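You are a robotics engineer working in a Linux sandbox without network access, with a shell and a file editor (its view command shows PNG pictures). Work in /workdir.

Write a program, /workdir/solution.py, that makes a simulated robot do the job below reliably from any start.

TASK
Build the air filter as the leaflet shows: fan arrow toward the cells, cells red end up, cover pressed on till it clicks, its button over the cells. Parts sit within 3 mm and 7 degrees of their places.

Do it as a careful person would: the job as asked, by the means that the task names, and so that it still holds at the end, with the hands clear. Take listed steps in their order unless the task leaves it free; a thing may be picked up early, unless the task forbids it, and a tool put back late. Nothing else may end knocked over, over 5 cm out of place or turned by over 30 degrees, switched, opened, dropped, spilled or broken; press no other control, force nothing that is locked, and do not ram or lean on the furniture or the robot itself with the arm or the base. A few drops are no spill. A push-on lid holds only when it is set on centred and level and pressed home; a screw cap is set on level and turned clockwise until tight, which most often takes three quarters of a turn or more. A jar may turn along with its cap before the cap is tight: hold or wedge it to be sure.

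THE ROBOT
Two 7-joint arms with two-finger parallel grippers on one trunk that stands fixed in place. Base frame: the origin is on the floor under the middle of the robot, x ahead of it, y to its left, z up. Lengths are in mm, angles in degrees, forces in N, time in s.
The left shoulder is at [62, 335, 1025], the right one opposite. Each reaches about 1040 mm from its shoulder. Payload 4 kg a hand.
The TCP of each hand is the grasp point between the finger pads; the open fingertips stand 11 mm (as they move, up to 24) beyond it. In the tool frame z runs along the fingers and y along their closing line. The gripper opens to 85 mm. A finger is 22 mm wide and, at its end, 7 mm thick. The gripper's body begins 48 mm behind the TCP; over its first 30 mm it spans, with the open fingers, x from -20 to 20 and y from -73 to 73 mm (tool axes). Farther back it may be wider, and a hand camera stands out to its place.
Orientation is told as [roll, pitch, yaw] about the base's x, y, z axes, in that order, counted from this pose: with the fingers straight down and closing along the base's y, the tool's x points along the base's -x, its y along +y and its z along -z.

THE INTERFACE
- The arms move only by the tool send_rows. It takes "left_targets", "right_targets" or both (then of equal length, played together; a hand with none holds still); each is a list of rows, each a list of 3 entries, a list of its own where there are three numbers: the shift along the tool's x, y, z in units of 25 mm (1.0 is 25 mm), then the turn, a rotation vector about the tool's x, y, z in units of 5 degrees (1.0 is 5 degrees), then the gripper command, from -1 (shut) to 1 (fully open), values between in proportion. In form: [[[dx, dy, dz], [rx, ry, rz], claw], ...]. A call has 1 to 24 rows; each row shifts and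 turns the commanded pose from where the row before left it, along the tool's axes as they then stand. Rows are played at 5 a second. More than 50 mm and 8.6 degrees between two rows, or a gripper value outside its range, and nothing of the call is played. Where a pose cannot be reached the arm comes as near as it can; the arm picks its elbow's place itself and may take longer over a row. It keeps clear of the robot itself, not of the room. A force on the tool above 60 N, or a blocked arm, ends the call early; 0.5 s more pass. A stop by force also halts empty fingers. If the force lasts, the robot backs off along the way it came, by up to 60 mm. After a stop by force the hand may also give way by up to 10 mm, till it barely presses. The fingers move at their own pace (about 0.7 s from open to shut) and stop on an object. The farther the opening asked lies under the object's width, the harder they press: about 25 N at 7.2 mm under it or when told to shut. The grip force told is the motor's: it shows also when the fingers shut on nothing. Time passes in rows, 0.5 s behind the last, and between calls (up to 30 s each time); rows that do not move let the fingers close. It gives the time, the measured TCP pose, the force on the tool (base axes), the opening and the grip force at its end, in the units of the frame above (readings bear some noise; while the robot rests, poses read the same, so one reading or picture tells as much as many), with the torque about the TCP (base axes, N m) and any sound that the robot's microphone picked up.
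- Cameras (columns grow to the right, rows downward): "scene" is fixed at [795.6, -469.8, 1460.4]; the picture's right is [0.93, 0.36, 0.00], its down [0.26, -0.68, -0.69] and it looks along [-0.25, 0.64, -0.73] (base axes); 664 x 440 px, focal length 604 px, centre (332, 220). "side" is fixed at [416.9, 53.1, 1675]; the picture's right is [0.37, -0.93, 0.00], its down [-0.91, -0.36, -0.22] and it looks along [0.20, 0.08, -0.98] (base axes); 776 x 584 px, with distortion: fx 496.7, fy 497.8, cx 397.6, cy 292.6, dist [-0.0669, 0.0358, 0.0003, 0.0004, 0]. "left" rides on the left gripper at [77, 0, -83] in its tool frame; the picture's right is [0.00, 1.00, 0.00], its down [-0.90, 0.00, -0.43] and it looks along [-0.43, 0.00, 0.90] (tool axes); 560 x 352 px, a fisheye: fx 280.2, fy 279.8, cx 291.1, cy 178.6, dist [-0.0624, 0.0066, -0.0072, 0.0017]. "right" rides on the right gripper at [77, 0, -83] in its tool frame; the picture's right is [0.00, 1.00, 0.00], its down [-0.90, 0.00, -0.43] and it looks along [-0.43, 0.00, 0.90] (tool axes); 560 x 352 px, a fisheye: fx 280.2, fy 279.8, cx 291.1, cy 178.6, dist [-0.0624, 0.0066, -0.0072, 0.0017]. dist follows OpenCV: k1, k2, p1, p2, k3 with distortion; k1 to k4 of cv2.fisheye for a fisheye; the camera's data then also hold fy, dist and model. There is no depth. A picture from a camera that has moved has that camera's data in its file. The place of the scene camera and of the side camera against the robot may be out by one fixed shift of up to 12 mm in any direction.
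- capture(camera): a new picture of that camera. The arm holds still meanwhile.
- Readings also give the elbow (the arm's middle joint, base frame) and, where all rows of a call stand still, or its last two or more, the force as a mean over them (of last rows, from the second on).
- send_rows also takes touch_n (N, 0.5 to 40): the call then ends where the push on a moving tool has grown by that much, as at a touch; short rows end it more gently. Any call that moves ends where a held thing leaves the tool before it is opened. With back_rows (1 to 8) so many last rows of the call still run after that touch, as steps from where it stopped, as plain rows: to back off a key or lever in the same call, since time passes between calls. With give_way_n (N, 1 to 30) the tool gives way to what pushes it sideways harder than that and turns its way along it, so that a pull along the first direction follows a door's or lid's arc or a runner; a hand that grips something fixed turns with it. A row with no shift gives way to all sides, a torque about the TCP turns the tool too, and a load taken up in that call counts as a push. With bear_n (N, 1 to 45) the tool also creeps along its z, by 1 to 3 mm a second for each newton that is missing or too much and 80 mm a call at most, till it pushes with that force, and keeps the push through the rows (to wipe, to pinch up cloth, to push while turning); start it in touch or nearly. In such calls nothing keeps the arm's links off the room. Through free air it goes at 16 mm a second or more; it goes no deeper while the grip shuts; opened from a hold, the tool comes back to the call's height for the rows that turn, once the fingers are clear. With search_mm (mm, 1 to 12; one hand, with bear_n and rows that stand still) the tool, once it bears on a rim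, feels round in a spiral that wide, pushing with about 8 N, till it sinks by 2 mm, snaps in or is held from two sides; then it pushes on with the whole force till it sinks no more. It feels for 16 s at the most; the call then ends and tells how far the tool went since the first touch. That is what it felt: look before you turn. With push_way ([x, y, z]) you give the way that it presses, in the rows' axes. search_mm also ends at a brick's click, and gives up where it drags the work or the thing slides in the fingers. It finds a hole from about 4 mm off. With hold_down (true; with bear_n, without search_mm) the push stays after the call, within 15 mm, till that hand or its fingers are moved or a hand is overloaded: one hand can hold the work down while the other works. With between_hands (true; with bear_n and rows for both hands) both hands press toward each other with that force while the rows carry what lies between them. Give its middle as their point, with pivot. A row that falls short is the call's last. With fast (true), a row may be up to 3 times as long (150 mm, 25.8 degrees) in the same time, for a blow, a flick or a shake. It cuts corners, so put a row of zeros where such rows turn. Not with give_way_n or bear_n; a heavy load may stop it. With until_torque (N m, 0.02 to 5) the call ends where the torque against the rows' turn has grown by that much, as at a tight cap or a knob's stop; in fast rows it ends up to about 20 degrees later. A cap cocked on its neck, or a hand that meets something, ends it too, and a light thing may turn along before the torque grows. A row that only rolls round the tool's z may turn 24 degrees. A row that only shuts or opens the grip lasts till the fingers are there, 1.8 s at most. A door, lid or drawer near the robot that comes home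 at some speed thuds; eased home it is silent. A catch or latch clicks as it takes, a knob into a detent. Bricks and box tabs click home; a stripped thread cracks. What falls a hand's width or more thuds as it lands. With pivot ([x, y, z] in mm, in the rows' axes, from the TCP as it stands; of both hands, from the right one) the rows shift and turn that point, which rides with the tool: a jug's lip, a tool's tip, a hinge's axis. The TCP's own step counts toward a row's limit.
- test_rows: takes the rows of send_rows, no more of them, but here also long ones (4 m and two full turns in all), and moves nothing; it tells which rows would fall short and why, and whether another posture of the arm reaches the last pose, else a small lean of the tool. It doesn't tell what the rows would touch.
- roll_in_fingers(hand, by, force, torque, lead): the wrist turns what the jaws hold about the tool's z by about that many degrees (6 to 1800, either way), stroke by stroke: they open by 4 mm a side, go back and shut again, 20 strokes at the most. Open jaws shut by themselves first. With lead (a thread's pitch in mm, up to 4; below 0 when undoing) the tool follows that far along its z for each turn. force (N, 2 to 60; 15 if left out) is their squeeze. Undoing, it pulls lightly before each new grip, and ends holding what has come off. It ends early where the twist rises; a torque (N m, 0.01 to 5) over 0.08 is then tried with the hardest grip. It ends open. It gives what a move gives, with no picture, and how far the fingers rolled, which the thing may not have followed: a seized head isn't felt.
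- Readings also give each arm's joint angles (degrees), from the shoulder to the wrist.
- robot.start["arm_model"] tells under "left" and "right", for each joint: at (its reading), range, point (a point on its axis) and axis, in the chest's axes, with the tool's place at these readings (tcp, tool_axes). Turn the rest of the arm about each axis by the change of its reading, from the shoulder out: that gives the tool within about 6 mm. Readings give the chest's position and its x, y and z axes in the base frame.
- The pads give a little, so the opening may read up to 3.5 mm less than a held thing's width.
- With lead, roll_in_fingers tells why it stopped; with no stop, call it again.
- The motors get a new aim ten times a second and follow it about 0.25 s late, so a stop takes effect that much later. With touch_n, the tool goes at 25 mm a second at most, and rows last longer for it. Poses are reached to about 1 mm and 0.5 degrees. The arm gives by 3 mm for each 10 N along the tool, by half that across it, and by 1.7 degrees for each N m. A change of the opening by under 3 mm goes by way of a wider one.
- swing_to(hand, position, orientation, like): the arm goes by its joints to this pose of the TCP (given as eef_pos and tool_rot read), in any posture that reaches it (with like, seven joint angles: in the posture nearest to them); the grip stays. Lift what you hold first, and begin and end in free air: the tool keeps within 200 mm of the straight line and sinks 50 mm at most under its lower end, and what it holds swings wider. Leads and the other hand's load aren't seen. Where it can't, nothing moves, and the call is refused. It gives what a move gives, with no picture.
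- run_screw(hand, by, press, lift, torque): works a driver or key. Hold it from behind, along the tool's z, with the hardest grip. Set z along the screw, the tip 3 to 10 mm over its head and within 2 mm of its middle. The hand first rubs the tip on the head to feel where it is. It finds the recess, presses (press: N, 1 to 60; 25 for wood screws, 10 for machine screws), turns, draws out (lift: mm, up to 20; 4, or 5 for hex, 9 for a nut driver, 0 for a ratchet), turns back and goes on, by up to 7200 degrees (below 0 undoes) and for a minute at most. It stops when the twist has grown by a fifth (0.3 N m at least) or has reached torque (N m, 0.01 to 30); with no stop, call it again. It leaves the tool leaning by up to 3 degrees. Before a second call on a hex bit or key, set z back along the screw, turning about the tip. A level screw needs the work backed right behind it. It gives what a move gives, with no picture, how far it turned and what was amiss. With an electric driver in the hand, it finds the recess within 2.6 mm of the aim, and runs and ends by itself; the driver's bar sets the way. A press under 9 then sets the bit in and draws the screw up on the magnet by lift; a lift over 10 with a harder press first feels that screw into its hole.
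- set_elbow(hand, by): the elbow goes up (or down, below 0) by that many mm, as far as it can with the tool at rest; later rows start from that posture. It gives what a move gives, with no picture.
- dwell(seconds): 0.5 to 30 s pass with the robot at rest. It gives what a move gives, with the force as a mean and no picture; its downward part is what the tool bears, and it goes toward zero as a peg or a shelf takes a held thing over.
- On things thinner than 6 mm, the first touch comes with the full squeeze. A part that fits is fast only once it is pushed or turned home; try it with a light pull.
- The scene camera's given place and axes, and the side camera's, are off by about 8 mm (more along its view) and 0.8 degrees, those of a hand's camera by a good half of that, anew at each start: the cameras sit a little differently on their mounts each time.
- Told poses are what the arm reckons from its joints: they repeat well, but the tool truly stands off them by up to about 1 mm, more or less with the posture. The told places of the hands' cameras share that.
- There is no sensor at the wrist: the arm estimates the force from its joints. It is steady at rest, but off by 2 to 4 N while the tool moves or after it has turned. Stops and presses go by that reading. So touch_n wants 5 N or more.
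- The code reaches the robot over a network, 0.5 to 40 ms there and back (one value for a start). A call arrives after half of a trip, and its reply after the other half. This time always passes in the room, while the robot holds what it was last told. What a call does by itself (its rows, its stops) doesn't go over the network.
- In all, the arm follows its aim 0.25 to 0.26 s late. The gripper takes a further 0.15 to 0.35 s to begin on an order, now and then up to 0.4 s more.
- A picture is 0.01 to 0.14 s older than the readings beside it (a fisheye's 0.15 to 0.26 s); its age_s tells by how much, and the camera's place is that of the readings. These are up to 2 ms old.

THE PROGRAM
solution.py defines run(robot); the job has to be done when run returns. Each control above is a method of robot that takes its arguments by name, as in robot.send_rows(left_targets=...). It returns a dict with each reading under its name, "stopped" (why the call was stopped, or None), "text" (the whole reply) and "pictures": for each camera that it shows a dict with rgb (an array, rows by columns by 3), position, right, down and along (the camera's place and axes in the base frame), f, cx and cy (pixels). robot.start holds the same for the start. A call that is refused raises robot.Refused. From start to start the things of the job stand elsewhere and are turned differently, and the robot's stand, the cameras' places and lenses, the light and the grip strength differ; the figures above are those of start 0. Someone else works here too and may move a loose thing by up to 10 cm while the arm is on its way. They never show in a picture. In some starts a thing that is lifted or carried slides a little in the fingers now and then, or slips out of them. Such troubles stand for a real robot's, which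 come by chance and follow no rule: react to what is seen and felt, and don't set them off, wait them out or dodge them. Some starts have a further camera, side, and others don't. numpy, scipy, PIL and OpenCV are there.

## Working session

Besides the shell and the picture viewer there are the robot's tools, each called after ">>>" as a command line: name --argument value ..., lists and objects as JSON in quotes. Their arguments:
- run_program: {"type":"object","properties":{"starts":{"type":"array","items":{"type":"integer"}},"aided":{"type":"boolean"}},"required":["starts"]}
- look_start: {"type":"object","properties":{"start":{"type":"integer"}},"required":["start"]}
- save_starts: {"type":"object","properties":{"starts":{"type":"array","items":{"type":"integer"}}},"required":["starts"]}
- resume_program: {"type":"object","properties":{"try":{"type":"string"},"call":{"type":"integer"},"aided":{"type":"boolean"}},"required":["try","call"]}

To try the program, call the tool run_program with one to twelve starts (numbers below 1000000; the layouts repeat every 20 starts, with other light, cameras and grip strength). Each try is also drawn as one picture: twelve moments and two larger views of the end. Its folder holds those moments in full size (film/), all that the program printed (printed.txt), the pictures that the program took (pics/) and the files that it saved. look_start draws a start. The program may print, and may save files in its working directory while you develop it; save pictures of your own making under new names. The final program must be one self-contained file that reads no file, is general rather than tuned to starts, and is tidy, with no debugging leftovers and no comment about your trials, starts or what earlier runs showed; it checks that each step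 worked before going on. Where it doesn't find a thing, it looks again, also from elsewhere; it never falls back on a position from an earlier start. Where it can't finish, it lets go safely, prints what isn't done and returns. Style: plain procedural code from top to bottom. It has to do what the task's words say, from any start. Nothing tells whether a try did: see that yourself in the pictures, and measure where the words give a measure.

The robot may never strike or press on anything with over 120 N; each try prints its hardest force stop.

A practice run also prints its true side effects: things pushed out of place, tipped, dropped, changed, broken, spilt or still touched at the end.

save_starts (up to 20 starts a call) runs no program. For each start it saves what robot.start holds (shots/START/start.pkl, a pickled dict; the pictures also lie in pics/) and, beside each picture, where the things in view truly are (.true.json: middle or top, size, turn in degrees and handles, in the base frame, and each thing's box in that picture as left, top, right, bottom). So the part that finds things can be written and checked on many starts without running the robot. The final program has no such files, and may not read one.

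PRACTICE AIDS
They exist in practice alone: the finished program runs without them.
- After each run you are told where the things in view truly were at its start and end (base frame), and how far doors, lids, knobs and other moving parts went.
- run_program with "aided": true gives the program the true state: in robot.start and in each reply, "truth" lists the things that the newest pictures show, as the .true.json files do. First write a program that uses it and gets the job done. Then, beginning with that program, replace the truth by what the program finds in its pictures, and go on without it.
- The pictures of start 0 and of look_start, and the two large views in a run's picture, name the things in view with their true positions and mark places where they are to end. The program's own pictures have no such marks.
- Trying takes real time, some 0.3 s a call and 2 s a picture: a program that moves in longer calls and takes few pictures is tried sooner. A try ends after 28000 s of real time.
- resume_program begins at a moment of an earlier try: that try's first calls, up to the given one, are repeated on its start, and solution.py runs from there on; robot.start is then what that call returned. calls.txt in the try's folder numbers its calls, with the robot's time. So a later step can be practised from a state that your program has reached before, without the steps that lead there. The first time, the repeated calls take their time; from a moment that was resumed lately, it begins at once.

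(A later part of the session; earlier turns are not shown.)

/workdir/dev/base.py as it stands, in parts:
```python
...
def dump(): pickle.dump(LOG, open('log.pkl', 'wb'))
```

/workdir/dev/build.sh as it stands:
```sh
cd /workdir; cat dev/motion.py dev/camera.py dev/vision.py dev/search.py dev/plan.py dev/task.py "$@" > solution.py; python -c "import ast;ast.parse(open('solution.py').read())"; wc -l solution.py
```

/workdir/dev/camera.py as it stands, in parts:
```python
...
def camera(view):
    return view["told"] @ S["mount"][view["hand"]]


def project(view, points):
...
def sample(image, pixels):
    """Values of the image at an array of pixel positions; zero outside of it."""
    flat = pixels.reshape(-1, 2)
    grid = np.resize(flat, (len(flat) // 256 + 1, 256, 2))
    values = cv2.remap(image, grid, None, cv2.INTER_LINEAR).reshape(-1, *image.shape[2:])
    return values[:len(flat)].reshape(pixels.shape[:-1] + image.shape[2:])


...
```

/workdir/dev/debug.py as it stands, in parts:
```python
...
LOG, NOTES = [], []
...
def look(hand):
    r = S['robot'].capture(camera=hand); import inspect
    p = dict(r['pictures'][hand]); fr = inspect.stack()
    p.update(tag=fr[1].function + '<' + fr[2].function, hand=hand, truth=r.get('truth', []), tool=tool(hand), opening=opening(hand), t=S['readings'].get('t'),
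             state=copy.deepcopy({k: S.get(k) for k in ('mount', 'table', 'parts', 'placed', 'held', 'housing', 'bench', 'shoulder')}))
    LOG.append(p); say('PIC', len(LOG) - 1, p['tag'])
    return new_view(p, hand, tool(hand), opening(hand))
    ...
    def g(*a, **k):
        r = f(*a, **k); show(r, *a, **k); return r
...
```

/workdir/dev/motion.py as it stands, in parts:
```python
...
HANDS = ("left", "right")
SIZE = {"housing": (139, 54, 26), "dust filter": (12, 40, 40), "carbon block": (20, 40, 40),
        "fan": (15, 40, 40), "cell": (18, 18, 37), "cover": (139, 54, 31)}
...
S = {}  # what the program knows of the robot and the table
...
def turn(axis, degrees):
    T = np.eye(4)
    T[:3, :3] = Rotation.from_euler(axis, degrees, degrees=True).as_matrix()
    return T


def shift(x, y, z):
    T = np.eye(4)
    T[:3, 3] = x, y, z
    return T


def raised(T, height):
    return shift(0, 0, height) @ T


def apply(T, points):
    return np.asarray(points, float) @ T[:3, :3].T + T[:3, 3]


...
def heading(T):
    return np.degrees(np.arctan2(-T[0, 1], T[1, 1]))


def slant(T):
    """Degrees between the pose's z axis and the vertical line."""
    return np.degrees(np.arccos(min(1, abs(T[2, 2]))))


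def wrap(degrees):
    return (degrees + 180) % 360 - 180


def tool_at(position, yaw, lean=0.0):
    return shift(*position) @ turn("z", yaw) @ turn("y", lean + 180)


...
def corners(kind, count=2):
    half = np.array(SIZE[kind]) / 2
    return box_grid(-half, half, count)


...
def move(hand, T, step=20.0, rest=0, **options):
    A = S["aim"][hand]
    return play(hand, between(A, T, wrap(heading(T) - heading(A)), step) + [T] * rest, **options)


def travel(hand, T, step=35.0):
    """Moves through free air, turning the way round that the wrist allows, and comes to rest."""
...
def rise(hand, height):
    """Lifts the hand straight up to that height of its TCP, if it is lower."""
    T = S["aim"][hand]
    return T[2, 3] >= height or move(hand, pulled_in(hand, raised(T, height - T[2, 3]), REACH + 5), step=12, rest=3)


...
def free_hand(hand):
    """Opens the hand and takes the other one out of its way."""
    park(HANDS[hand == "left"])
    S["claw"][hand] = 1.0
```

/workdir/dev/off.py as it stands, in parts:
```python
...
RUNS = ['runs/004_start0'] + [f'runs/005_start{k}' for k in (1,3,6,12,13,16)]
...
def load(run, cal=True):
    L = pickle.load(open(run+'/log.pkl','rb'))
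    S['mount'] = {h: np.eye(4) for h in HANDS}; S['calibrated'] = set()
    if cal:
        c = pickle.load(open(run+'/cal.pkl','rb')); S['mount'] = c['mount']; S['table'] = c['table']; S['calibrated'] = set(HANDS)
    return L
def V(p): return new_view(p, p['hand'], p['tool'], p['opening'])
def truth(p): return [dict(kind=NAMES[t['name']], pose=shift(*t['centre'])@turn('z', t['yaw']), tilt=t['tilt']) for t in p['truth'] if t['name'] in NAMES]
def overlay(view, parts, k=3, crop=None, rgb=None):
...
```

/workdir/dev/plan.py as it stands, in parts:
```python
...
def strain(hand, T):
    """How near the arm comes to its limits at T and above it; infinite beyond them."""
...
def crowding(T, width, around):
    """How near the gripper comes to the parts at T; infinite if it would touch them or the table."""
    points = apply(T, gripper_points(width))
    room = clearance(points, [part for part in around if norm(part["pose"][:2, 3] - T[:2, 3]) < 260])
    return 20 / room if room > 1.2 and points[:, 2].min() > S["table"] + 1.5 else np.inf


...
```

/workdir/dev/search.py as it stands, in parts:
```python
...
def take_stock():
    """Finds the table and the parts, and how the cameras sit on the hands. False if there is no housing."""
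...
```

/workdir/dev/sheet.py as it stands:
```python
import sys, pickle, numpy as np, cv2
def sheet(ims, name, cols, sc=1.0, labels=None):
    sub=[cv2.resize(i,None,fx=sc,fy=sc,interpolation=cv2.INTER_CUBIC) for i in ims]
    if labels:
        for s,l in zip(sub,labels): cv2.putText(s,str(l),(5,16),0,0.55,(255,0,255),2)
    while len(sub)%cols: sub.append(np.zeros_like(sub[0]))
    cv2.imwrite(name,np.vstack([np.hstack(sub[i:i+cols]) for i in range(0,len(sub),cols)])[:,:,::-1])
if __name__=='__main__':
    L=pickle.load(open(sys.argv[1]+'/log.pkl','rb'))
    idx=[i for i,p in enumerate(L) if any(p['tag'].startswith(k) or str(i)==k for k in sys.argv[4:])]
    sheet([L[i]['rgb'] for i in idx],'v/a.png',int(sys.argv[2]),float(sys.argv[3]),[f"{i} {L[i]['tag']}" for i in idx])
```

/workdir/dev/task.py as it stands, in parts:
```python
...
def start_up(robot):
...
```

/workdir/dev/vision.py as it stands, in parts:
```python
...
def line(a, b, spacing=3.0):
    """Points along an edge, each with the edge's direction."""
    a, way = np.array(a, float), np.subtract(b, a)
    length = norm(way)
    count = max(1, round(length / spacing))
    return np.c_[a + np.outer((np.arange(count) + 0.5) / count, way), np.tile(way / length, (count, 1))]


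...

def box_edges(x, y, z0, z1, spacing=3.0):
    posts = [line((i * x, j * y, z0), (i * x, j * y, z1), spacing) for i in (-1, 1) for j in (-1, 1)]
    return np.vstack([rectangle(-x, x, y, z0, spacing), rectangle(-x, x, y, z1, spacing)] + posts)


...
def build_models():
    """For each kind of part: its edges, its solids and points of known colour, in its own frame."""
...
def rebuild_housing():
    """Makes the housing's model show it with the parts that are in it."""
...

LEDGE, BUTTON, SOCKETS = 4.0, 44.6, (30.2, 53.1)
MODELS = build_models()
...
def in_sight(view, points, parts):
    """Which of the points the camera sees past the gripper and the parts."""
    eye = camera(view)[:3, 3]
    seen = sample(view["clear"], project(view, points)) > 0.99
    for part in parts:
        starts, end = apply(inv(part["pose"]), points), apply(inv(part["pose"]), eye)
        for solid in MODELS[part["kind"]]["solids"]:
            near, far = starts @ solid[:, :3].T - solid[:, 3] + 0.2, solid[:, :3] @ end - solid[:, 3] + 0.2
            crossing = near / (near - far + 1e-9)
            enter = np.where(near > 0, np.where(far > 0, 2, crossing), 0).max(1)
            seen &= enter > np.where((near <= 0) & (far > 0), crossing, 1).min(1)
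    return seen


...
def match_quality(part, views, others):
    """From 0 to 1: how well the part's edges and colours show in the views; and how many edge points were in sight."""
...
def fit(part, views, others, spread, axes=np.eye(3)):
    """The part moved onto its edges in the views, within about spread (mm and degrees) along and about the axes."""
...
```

```bash
cd /workdir && cat > dev/t12.py <<'E'
exec(open('dev/off.py').read())
for run in RUNS:
    L=load(run)
    for i,p in enumerate(L):
        if not p['tag'].startswith('grip'): continue
        kind=p['tag'][5:]; rows=[]
        for q in L[i:i+5]:
            c=[t for t in truth(q) if t['kind']==kind]
            if not c: rows.append(None); continue
            t=min(c,key=lambda t:norm(t['pose'][:3,3]-q['tool'][:3,3]))
            rows.append(np.r_[apply(inv(q['tool']),t['pose'][:3,3]),t['tilt'],q['opening']])
        r=np.array([x for x in rows[:4] if x is not None])
        if np.ptp(r[:,:3],axis=0).max()>2.2 or r[:,3].max()>1:
            print(run[9:],i,kind,'lean %.0f'%slant(p['tool']),' '.join(str(np.round(x,1).tolist()) if x is not None else '-' for x in rows))
E
python dev/t12.py
```

```text
start3 20 dust filter lean 0 [-0.2, 0.3, 28.1, 0.0, 40.0] [-0.3, 0.1, 27.7, 0.0, 40.0] [-0.3, -0.4, 33.2, 0.0, 40.0] [-0.0, -0.6, 32.9, 0.0, 40.0] [-0.5, 0.1, 32.5, 1.0, 40.0]
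start3 28 carbon block lean 0 [0.2, -0.2, 27.5, 0.0, 40.0] [0.5, 0.2, 27.3, 0.0, 40.0] [1.2, -0.1, 31.4, 0.0, 40.0] [0.2, -0.5, 31.4, 1.0, 40.0] [-0.3, 0.0, 30.9, 1.0, 40.0]
start3 36 carbon block lean 0 [0.2, 0.3, 28.3, 0.0, 40.0] [0.9, -0.4, 27.9, 0.0, 40.0] [0.7, -0.3, 32.3, 0.0, 40.0] [-0.2, -0.2, 32.7, 0.0, 40.0] [1.0, -0.6, 32.8, 0.0, 40.0]
start3 60 cell lean 12 [-1.7, -0.2, 31.2, 0.0, 17.7] [-1.4, 0.5, 32.2, 0.0, 17.7] [-0.8, -0.2, 32.0, 2.0, 17.7] [-0.7, -0.5, 32.5, 2.0, 17.7] [-1.1, -0.4, 32.3, 0.0, 17.7]
start3 68 cover lean 0 [0.6, 0.2, 15.1, 0.0, 54.1] [-0.0, 0.1, 20.0, 0.0, 54.1] [-0.2, -0.3, 23.6, 0.0, 54.1] [-0.2, 0.0, 23.6, 0.0, 54.1] [-0.7, 0.0, 17.7, 0.0, 54.1]
start6 28 carbon block lean 1 [-0.2, 1.0, 27.2, 0.0, 39.9] [0.2, 0.8, 26.9, 0.0, 39.9] [-1.3, 0.4, 29.3, 1.0, 39.9] [-1.5, 0.1, 28.9, 1.0, 39.9] [-1.3, 0.1, 29.1, 1.0, 39.9]
start6 60 cell lean 0 [0.2, 0.3, 29.3, 0.0, 17.9] [-0.3, 0.8, 29.5, 0.0, 17.9] [-13.2, 26.1, 112.0, 90.0, 9.1] [22.9, -0.6, 59.0, 0.0, 9.1] [22.8, -0.4, 28.1, 0.0, 9.1]
start12 36 carbon block lean 6 [0.7, 0.1, 29.1, 0.0, 39.9] [0.3, -0.1, 29.5, 0.0, 39.9] [2.7, 0.2, 29.4, 0.0, 39.9] [3.1, 0.0, 28.9, 0.0, 39.9] [3.4, 0.4, 29.3, 0.0, 39.9]
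start12 44 fan lean 0 [-3.8, 1.0, 29.2, 0.0, 39.9] [-5.1, 0.0, 98.6, 0.0, 30.9] [17.7, -180.9, 103.2, 0.0, 30.9] [9.1, -181.0, 60.6, 0.0, 30.9] [9.3, -181.1, 29.0, 0.0, 30.9]
start12 68 cover lean 0 [0.3, 1.0, 15.2, 0.0, 54.0] [-0.8, 1.0, 15.2, 0.0, 54.0] [-0.5, -0.3, 15.5, 0.0, 54.0] [0.1, 0.0, 22.3, 0.0, 54.0] [-0.4, 0.4, 21.4, 0.0, 54.0]
```

```bash
cd /workdir && cat >> dev/off.py <<'E'
def restore(p):
    import copy
    S.update(copy.deepcopy(p['state'])); rebuild_housing()
def logof(run): return pickle.load(open(run+'/log.pkl','rb'))
E
cat > dev/t13.py <<'E'
exec(open('dev/off.py').read())
def nearest(T,kind,p): 
    c=[q for q in T if q['kind']==kind]
    return min(c,key=lambda q:np.linalg.norm(q['pose'][:3,3]-p)) if c else None
CASES=[]
for run in RUNS:
    L=load(run); c=pickle.load(open(f'{run}/cal2.pkl','rb')); S['mount']=c['mount']; S['table']=c['table']
    for i,p in enumerate(L):
        if not p['tag'].startswith('grip'): continue
        kind=p['tag'][5:]; g=V(p); q=nearest(truth(p),kind,g['tool'][:3,3])
        yaw=heading(q['pose']); yaw+= wrap(2*(heading(g['tool'])-yaw))/2 if kind!='cell' else 0
        part=fit(dict(kind=kind,pose=shift(*q['pose'][:2,3],S['table']+SIZE[kind][2]/2)@turn('z',yaw)),[g],[],(2,1,0,0,0,0),turn('z',heading(g['tool']))[:3,:3])
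        H=inv(g['tool'])@part['pose']; t0=apply(inv(g['tool']),q['pose'][:3,3])
        for r in L[i+1:i+4]:
            if r['opening']<p['opening']-4: break
            t=nearest(truth(r),kind,r['tool'][:3,3])
            if t is None: continue
            CASES.append(dict(run=run,kind=kind,grip=p,now=r,H=H,true=apply(inv(r['tool']),t['pose'][:3,3])-t0,mount=c['mount']))
pickle.dump(CASES,open('dev/inhand.pkl','wb')); print(len(CASES))
E
python dev/t13.py; cat > dev/t14.py <<'E'
exec(open('dev/off.py').read())
C=pickle.load(open('dev/inhand.pkl','rb'))
for spread in ((4,0,9,0,6,0),(2,0,8,0,0,0),(1,0,8,0,0,0),(0,0,8,0,0,0)):
    R=[]
    for c in C:
        S['mount']=c['mount']; v=V(c['now']); part=dict(kind=c['kind'],pose=v['tool']@c['H'])
        f=fit(part,[v],[],spread,turn('z',heading(v['tool']))[:3,:3])
        d=(inv(v['tool'])@f['pose'])[:3,3]-c['H'][:3,3]
        px=norm(project(v,apply(f['pose'],corners(c['kind'])))-project(v,apply(part['pose'],corners(c['kind']))),axis=1).mean()
        R.append((norm(c['true'][[0,2]])>1.9,d[0],d[2],px,c['true'][0],c['true'][2],f['quality']/max(match_quality(part,[v],[])[0],.01)))
    R=np.array(R); n=R[R[:,0]==0]; s=R[R[:,0]==1]
    print(spread,'still: sd',n[:,1:3].std(0).round(2),'px top',np.sort(n[:,3])[-8:].round(1),'ratio top',np.sort(n[:,6])[-4:].round(2))
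    print('   slid',' '.join(f"({r[1]:.1f},{r[2]:.1f}|{r[4]:.1f},{r[5]:.1f} {r[3]:.0f}px {r[6]:.1f})" for r in s))
E
python dev/t14.py
```

```text
133
(4, 0, 9, 0, 6, 0) still: sd [1.96 2.64] px top [4.  4.1 4.2 4.5 4.7 4.8 5.  6. ] ratio top [2.88 3.05 3.19 3.42]
   slid (-4.1,4.6|-1.6,1.1 2px 1.8) (-1.8,3.2|-1.7,1.3 1px 1.3) (-1.7,6.0|-0.1,5.1 5px 2.7) (0.8,2.9|0.2,4.8 5px 2.9) (0.7,3.9|1.0,3.9 6px 3.8) (-4.3,10.1|-0.0,3.9 6px 6.2) (-0.6,6.6|0.6,4.0 7px 2.5) (3.1,-0.1|-0.4,4.4 5px 2.0) (0.1,4.8|-0.7,4.9 5px 2.8) (-0.3,5.5|-0.8,8.5 5px 1.6) (-0.5,7.8|-0.9,8.5 8px 2.6) (-3.7,9.4|-1.1,2.1 5px 3.9) (1.5,1.1|-1.3,1.7 4px 1.9) (0.4,3.0|-2.0,0.7 3px 0.9) (-0.4,4.1|-2.1,0.4 3px 0.7) (-1.2,0.5|1.9,0.3 1px 1.4) (0.4,-1.5|2.3,-0.1 2px 1.4) (-0.2,3.7|-0.2,7.1 4px 2.4)
(2, 0, 8, 0, 0, 0) still: sd [1.36 2.02] px top [3.  3.1 3.1 3.2 3.3 3.9 4.6 8.1] ratio top [2.38 2.52 2.76 2.96]
   slid (-2.6,2.5|-1.6,1.1 1px 1.7) (-0.9,1.9|-1.7,1.3 1px 1.3) (-2.6,7.3|-0.1,5.1 5px 2.5) (-2.2,6.9|0.2,4.8 5px 2.6) (-2.7,8.3|1.0,3.9 6px 4.0) (-2.2,7.5|-0.0,3.9 6px 5.6) (-0.6,6.7|0.6,4.0 8px 2.4) (2.2,1.2|-0.4,4.4 5px 2.0) (0.1,4.8|-0.7,4.9 5px 2.8) (-0.5,5.9|-0.8,8.5 6px 1.7) (-0.5,7.6|-0.9,8.5 8px 2.2) (-1.9,6.9|-1.1,2.1 5px 3.2) (-0.9,5.1|-1.3,1.7 4px 1.5) (0.1,-0.2|-2.0,0.7 0px 1.0) (-0.5,7.7|-2.1,0.4 7px 0.7) (-1.2,0.6|1.9,0.3 1px 1.4) (-0.9,0.4|2.3,-0.1 1px 1.3) (-0.2,3.9|-0.2,7.1 4px 2.3)
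(1, 0, 8, 0, 0, 0) still: sd [0.77 1.87] px top [ 2.9  3.3  3.8  3.8  4.1  4.3  5.4 11.7] ratio top [2.11 2.11 2.72 2.96]
   slid (-0.7,-0.2|-1.6,1.1 1px 1.4) (-0.2,1.0|-1.7,1.3 1px 1.3) (-1.5,6.1|-0.1,5.1 5px 2.2) (-1.7,6.3|0.2,4.8 5px 2.6) (-2.2,7.8|1.0,3.9 6px 3.9) (-1.7,7.0|-0.0,3.9 6px 5.3) (-0.5,6.6|0.6,4.0 8px 2.4) (0.7,3.6|-0.4,4.4 6px 1.8) (0.1,4.8|-0.7,4.9 5px 2.8) (-0.5,5.9|-0.8,8.5 6px 1.7) (-0.5,7.7|-0.9,8.5 8px 2.3) (-0.7,5.4|-1.1,2.1 5px 3.0) (-0.0,4.1|-1.3,1.7 4px 1.3) (0.1,-0.4|-2.0,0.7 0px 1.0) (-0.4,7.7|-2.1,0.4 7px 0.7) (-0.8,0.2|1.9,0.3 1px 1.4) (-0.6,0.1|2.3,-0.1 1px 1.3) (-0.2,3.9|-0.2,7.1 4px 2.3)
(0, 0, 8, 0, 0, 0) still: sd [0.13 1.62] px top [ 3.6  3.6  3.6  4.   4.2  4.4  5.7 12. ] ratio top [2.08 2.09 2.47 2.77]
   slid (0.0,-1.1|-1.6,1.1 1px 1.2) (0.1,0.6|-1.7,1.3 1px 1.2) (-0.0,4.5|-0.1,5.1 6px 1.7) (-0.0,3.8|0.2,4.8 5px 2.0) (-0.0,5.5|1.0,3.9 7px 2.1) (-0.0,5.2|-0.0,3.9 7px 3.8) (0.0,6.1|0.6,4.0 8px 2.2) (0.0,5.7|-0.4,4.4 7px 2.2) (0.0,4.8|-0.7,4.9 5px 2.9) (0.0,5.8|-0.8,8.5 6px 1.4) (0.0,6.3|-0.9,8.5 7px 1.7) (0.1,4.4|-1.1,2.1 5px 3.0) (0.0,4.0|-1.3,1.7 4px 1.3) (-0.0,-0.3|-2.0,0.7 0px 1.0) (-0.0,-2.8|-2.1,0.4 3px 1.2) (-0.1,-0.5|1.9,0.3 1px 1.2) (-0.0,-0.5|2.3,-0.1 1px 1.2) (-0.0,3.8|-0.2,7.1 4px 2.2)
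```

```bash
cd /workdir && cat > dev/t15.py <<'E'
exec(open('dev/off.py').read())
C=pickle.load(open('dev/inhand.pkl','rb')); R=[]
for c in C:
    if norm(c['true'][[0,2]])>1.5: continue
    S['mount']=c['mount']; v=V(c['now']); part=dict(kind=c['kind'],pose=v['tool']@c['H'])
    f=fit(part,[v],[],(1,0,8,0,0,0),turn('z',heading(v['tool']))[:3,:3])
    px=norm(project(v,apply(f['pose'],corners(c['kind'])))-project(v,apply(part['pose'],corners(c['kind']))),axis=1).mean()
    R.append((px,c,f))
R.sort(key=lambda r:-r[0]); ims=[];lab=[]
for px,c,f in R[:8:2]+R[8:16:4]:
    S['mount']=c['mount']; v=V(c['now']); g=V(c['grip'])
    for view,pose in((g,g['tool']@c['H']),(v,v['tool']@c['H']),(v,f['pose'])):
        ims.append(overlay(view,[dict(kind=c['kind'],pose=pose)],2,(apply(view['tool'],(0,0,22)),150,110))); lab.append(f"{c['run'][9:]} {c['now']['tag'][:9]} {px:.1f}")
sheet(ims,'v/a.png',6,1,lab)
E
python dev/t15.py
```

```text
(no output)
```

View /workdir/v/a.png

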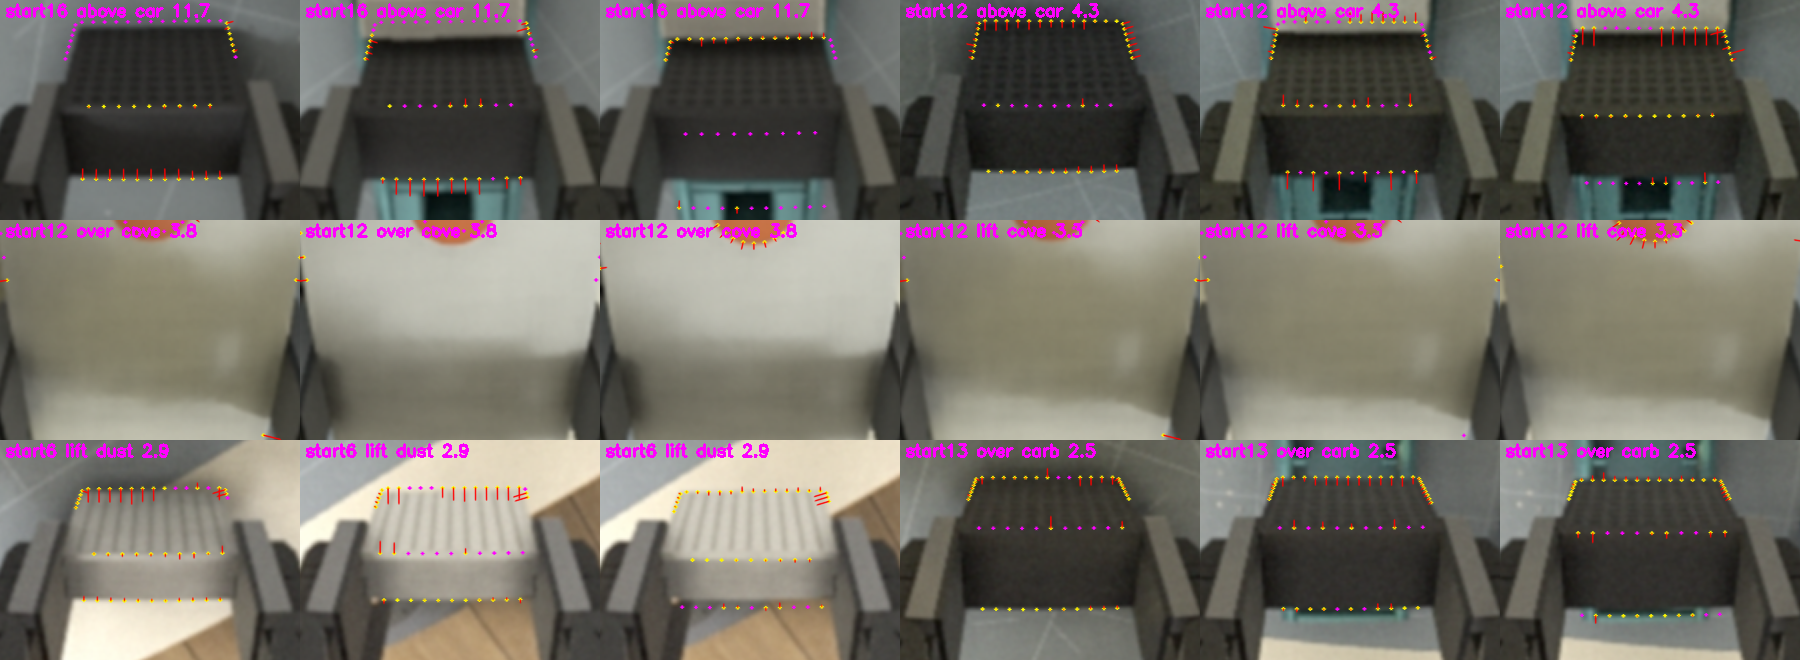

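```bash
cd /workdir && cat > dev/shape.py <<'E'

def run(robot):
    start_up(robot)
    try:
        take_stock()
        done=set()
        for part in S['parts']:
            kind=part['kind']
            for az in (0,90,180,270):
                key=(kind,az if kind in('fan','cover','housing') else az%180)
                if key in done: continue
                ext=(abs(turn('z',az)[:3,:3])@SIZE[kind])[0]/2
                for hand in HANDS:
                    T=shift(*part['pose'][:2,3],S['table']+62)@turn('z',heading(part['pose'])+az)@tool_at((32-ext,0,0),0,-55)
                    if T[2,0]>0: T=shift(*part['pose'][:2,3],S['table']+62)@turn('z',heading(part['pose'])+az)@tool_at((32-ext,0,0),0,55)
                    if strain(hand,T)<np.inf and crowding(T,85,S['parts'])<4:
                        free_hand(hand); travel(hand,raised(T,80)); move(hand,T,step=5,rest=3,touch_n=8)
                        look(hand); LOG[-1]['tag']=f'shape {kind} {az}'; LOG[-1]['part']=part['pose']
                        rise(hand,T[2,3]+80); done.add(key); break
    finally:
        pickle.dump(LOG, open('log.pkl', 'wb'))
E
sh dev/build.sh dev/debug.py dev/shape.py
```

```text
1152 solution.py
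```

>>> run_program --starts '[1]' --aided true

```text
start 1: the program ran to its end; ended at 254 s after 89 calls; force stops 0; side effects: none; picture: runs/009_start1/film.png
truly, at the start (base frame, mm): filter housing middle [525.0, 183.0, 743.0], turned 114.0 degrees; dust filter middle [578.0, -112.0, 750.0], turned 170.0 degrees; carbon block middle [710.0, 121.0, 750.0], turned -124.0 degrees; carbon block middle [382.0, 144.0, 750.0], turned -125.0 degrees; filter fan middle [749.0, -66.0, 750.0], turned 57.0 degrees; battery cell middle [562.0, 39.0, 748.0], turned -12.0 degrees; battery cell middle [681.0, -131.0, 748.0], turned -119.0 degrees; filter cover middle [440.0, 23.0, 745.0], turned 132.0 degrees; air filter leaflet middle [820.0, 282.0, 863.0], turned -36.0 degrees
truly, at the end (base frame, mm): filter housing middle [525.0, 183.0, 743.0], turned 114.0 degrees; dust filter middle [578.0, -112.0, 750.0], turned 170.0 degrees; carbon block middle [710.0, 121.0, 750.0], turned -124.0 degrees; carbon block middle [382.0, 144.0, 750.0], turned -125.0 degrees; filter fan middle [749.0, -66.0, 750.0], turned 57.0 degrees; battery cell middle [562.0, 39.0, 748.0], turned -12.0 degrees; battery cell middle [681.0, -131.0, 748.0], turned -119.0 degrees; filter cover middle [440.0, 23.0, 745.0], turned 132.0 degrees; yellow cloth middle [811.0, -281.0, 747.0], its own corners [[762.0, -280.0, 731.0], [836.0, -336.0, 731.0], [891.0, -294.0, 731.0], [784.0, -158.0, 731.0]], 27% lying open; green tray middle [923.0, -89.0, 742.0], turned -45.0 degrees; air filter leaflet middle [820.0, 282.0, 863.0], turned -36.0 degrees
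```

```bash
cd /workdir && cat > dev/t16.py <<'E'
exec(open('dev/off.py').read())
L=logof(sorted(glob.glob('runs/*_start1'))[-1]); ims=[];lab=[]
for p in L:
    if not p['tag'].startswith('shape'): continue
    restore(p); v=V(p); kind=p['tag'][6:].rsplit(' ',1)[0]
    # rectified, upright view of the plane through the near face
    P=p['part']; eye=apply(inv(P),camera(v)[:3,3]); k=int(abs(eye[1])>abs(eye[0])); h=np.array(SIZE[kind])/2
    u,z=np.meshgrid(np.arange(-30,30,.125),np.arange(26,-24,-.125)); G=np.zeros(u.shape+(3,)); G[...,k]=np.sign(eye[k])*h[k]*(kind!='cell'); G[...,1-k]=u; G[...,2]=z
    im=cv2.remap(p['rgb'],project(v,apply(P,G)),None,cv2.INTER_CUBIC); im=np.uint8(255*(im/255.)**0.6)
    a=np.int32([(30-h[1-k])*8,(26-h[2])*8]); b=np.int32([(30+h[1-k])*8,(26+h[2])*8])
    for x in(a[0],b[0]):
        for y in(a[1],b[1]): cv2.drawMarker(im,(int(x),int(y)),(255,0,0),cv2.MARKER_CROSS,14,1)
    ims.append(im); lab.append(p['tag'][6:])
sheet(ims,'v/a.png',4,1,lab); print(lab)
E
python dev/t16.py
```

```text
['housing 180', 'cover 270', 'carbon block 0', 'carbon block 270', 'fan 270', 'cell 90', 'dust filter 90', 'dust filter 180']
```

View /workdir/v/a.png

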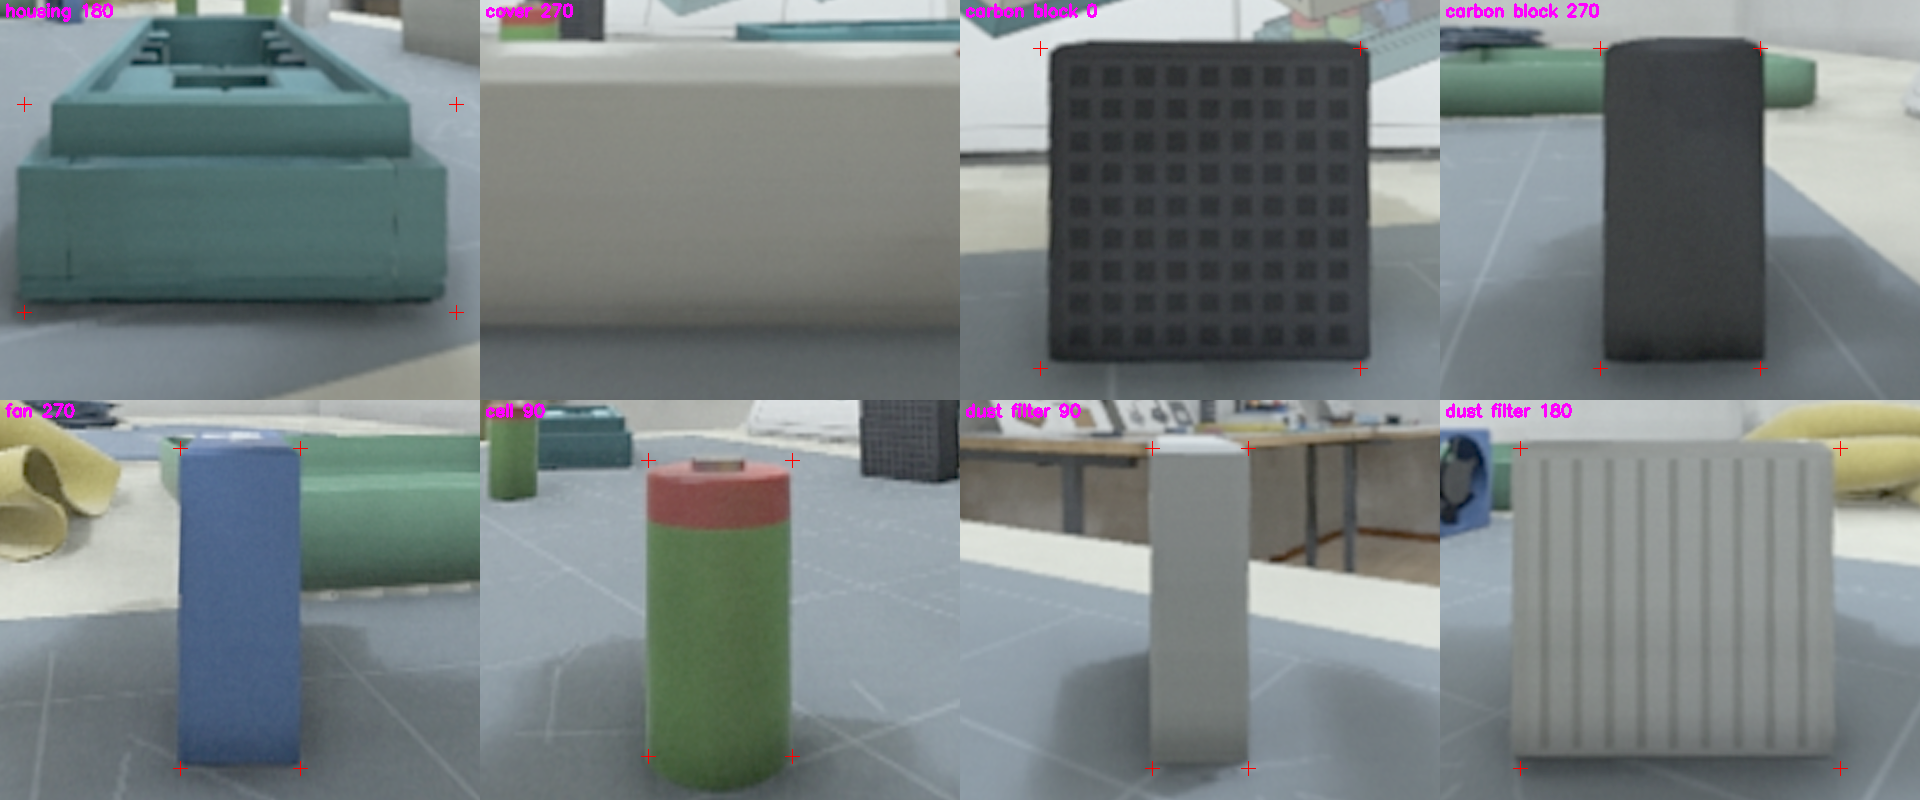

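```bash
cd /workdir && python - <<'E'
v=open('dev/vision.py').read()
v=v.replace('''def box_edges(x, y, z0, z1, spacing=3.0):
''','''def box_edges(x, y, z0, z1, spacing=3.0):
    """The twelve slightly rounded edges of a box."""
    x, y, z0, z1 = x - ROUNDING, y - ROUNDING, z0 + ROUNDING, z1 - ROUNDING
''')
v=v.replace("LEDGE, BUTTON, SOCKETS = 4.0, 44.6, (30.2, 53.1)","LEDGE, BUTTON, SOCKETS, ROUNDING = 4.0, 44.6, (30.2, 53.1), 0.4")
v=v.replace("solid[:, 3] + 0.2, solid[:, :3] @ end - solid[:, 3] + 0.2","solid[:, 3] + skin, solid[:, :3] @ end - solid[:, 3] + skin")
v=v.replace('''    eye = camera(view)[:3, 3]
    seen =''','''    eye, skin = camera(view)[:3, 3], ROUNDING + 0.2
    seen =''')
open('dev/vision.py','w').write(v)
E
cat > dev/t17.py <<'E'
exec(open('dev/off.py').read())
C=[c for c in pickle.load(open('dev/inhand.pkl','rb')) if norm(c['true'][[0,2]])<1.5]
for c in C:
    L=None
    c['mount']=pickle.load(open(c['run']+'/cal.pkl','rb'))['mount']; S['mount']=c['mount']; c['v']=V(c['now'])
for ROUNDING in (0,0.2,0.35,0.5,0.65,0.8):
    MODELS.update(build_models()); R={}
    for c in C:
        S['mount']=c['mount']; v=c['v']
        f=dict(kind=c['kind'],pose=v['tool']@c['H'])
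        for k in range(2): f=fit(f,[v],[],(1.4,1,0,0,0,0),turn('z',heading(v['tool']))[:3,:3])
        R.setdefault(c['kind'],[]).append(f['quality'])
    print(ROUNDING,{k:np.mean(q).round(3) for k,q in R.items()})
E
python dev/t17.py
```

```text
0 {'dust filter': np.float64(0.521), 'carbon block': np.float64(0.519), 'fan': np.float64(0.48), 'cell': np.float64(0.642), 'cover': np.float64(0.379)}
0.2 {'dust filter': np.float64(0.515), 'carbon block': np.float64(0.518), 'fan': np.float64(0.491), 'cell': np.float64(0.64), 'cover': np.float64(0.378)}
0.35 {'dust filter': np.float64(0.502), 'carbon block': np.float64(0.514), 'fan': np.float64(0.477), 'cell': np.float64(0.64), 'cover': np.float64(0.393)}
0.5 {'dust filter': np.float64(0.483), 'carbon block': np.float64(0.53), 'fan': np.float64(0.481), 'cell': np.float64(0.64), 'cover': np.float64(0.392)}
0.65 {'dust filter': np.float64(0.444), 'carbon block': np.float64(0.506), 'fan': np.float64(0.477), 'cell': np.float64(0.638), 'cover': np.float64(0.41)}
0.8 {'dust filter': np.float64(0.418), 'carbon block': np.float64(0.496), 'fan': np.float64(0.454), 'cell': np.float64(0.634), 'cover': np.float64(0.413)}
```

```bash
cd /workdir && cat > dev/t18.py <<'E'
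exec(open('dev/off.py').read())
def nearest(T,kind,p): 
    c=[q for q in T if q['kind']==kind]
    return min(c,key=lambda q:np.linalg.norm(q['pose'][:3,3]-p)) if c else None
R={}
for run in RUNS:
    L=load(run)
    for p in L:
        tag=p['tag'].split(' ',1)
        if tag[0] not in('hover','grip','lift') or tag[1] in('cell','cover'): continue
        kind=tag[1]; v=V(p); q=nearest(truth(p),kind,v['tool'][:3,3])
        if q is None or q['tilt'] or slant(v['tool'])>3: continue
        P=shift(*q['pose'][:3,3])@turn('z',heading(v['tool'])+180)
        if tag[0]!='lift': P[2,3]=S['table']+20
        hx=SIZE[kind][0]/2; row=[]
        for a,b,out in (((-hx,-14,20),(-hx,14,20),(-1,0,0)),((hx,-14,20),(hx,14,20),(1,0,0)),((hx,-14,-20),(hx,14,-20),(1,0,0)),((hx,-20,-18),(hx,-20,-6),(0,-1,0)),((hx,20,-18),(hx,20,-6),(0,1,0))):
            pts=line(a,b,1)[:,:3]; s=np.arange(-3.5,3.5,.1)
            im=sample(v['image'],project(v,apply(P,pts[:,None]+s[:,None]*np.array(out)))).mean(0)
            g=norm(im[4:]-im[:-4],axis=1); row.append(s[2:-2][g.argmax()])
        R.setdefault((kind,tag[0]),[]).append([row[0]+row[1],row[2]+row[0],row[3]+row[4],(row[1]-row[0])/2])
for k,v in sorted(R.items()): print(k,len(v),'topdepth, bottom+near, width, xoff: median',np.median(v,0).round(2),'mad',np.median(abs(v-np.median(v,0)),0).round(2))
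E
python dev/t18.py
```

```text
('carbon block', 'grip') 10 topdepth, bottom+near, width, xoff: median [-0.1 -1.7 -0.1  1.4] mad [1.55 0.3  0.15 0.7 ]
('carbon block', 'hover') 10 topdepth, bottom+near, width, xoff: median [-0.55 -0.9  -0.2   0.25] mad [0.45 0.35 0.1  0.48]
('carbon block', 'lift') 10 topdepth, bottom+near, width, xoff: median [ 1.25 -1.65  0.    1.68] mad [0.5  0.35 0.1  0.3 ]
('dust filter', 'grip') 4 topdepth, bottom+near, width, xoff: median [-0.95 -1.45  0.    0.03] mad [1.05 0.15 0.15 0.43]
('dust filter', 'hover') 4 topdepth, bottom+near, width, xoff: median [-0.2  -1.   -0.3   0.25] mad [0.4  0.1  0.05 0.48]
('dust filter', 'lift') 4 topdepth, bottom+near, width, xoff: median [-1.8  -1.15 -0.1  -0.6 ] mad [0.65 0.15 0.2  0.73]
('fan', 'grip') 5 topdepth, bottom+near, width, xoff: median [ 0.7  -1.2   0.1   0.65] mad [0.6 0.2 0.3 0.3]
('fan', 'hover') 5 topdepth, bottom+near, width, xoff: median [-1.3 -1.9 -0.1  0.8] mad [1.3  1.1  0.2  0.25]
('fan', 'lift') 5 topdepth, bottom+near, width, xoff: median [ 0.9 -1.7 -0.2  0.8] mad [0.5  0.3  0.4  0.25]
```

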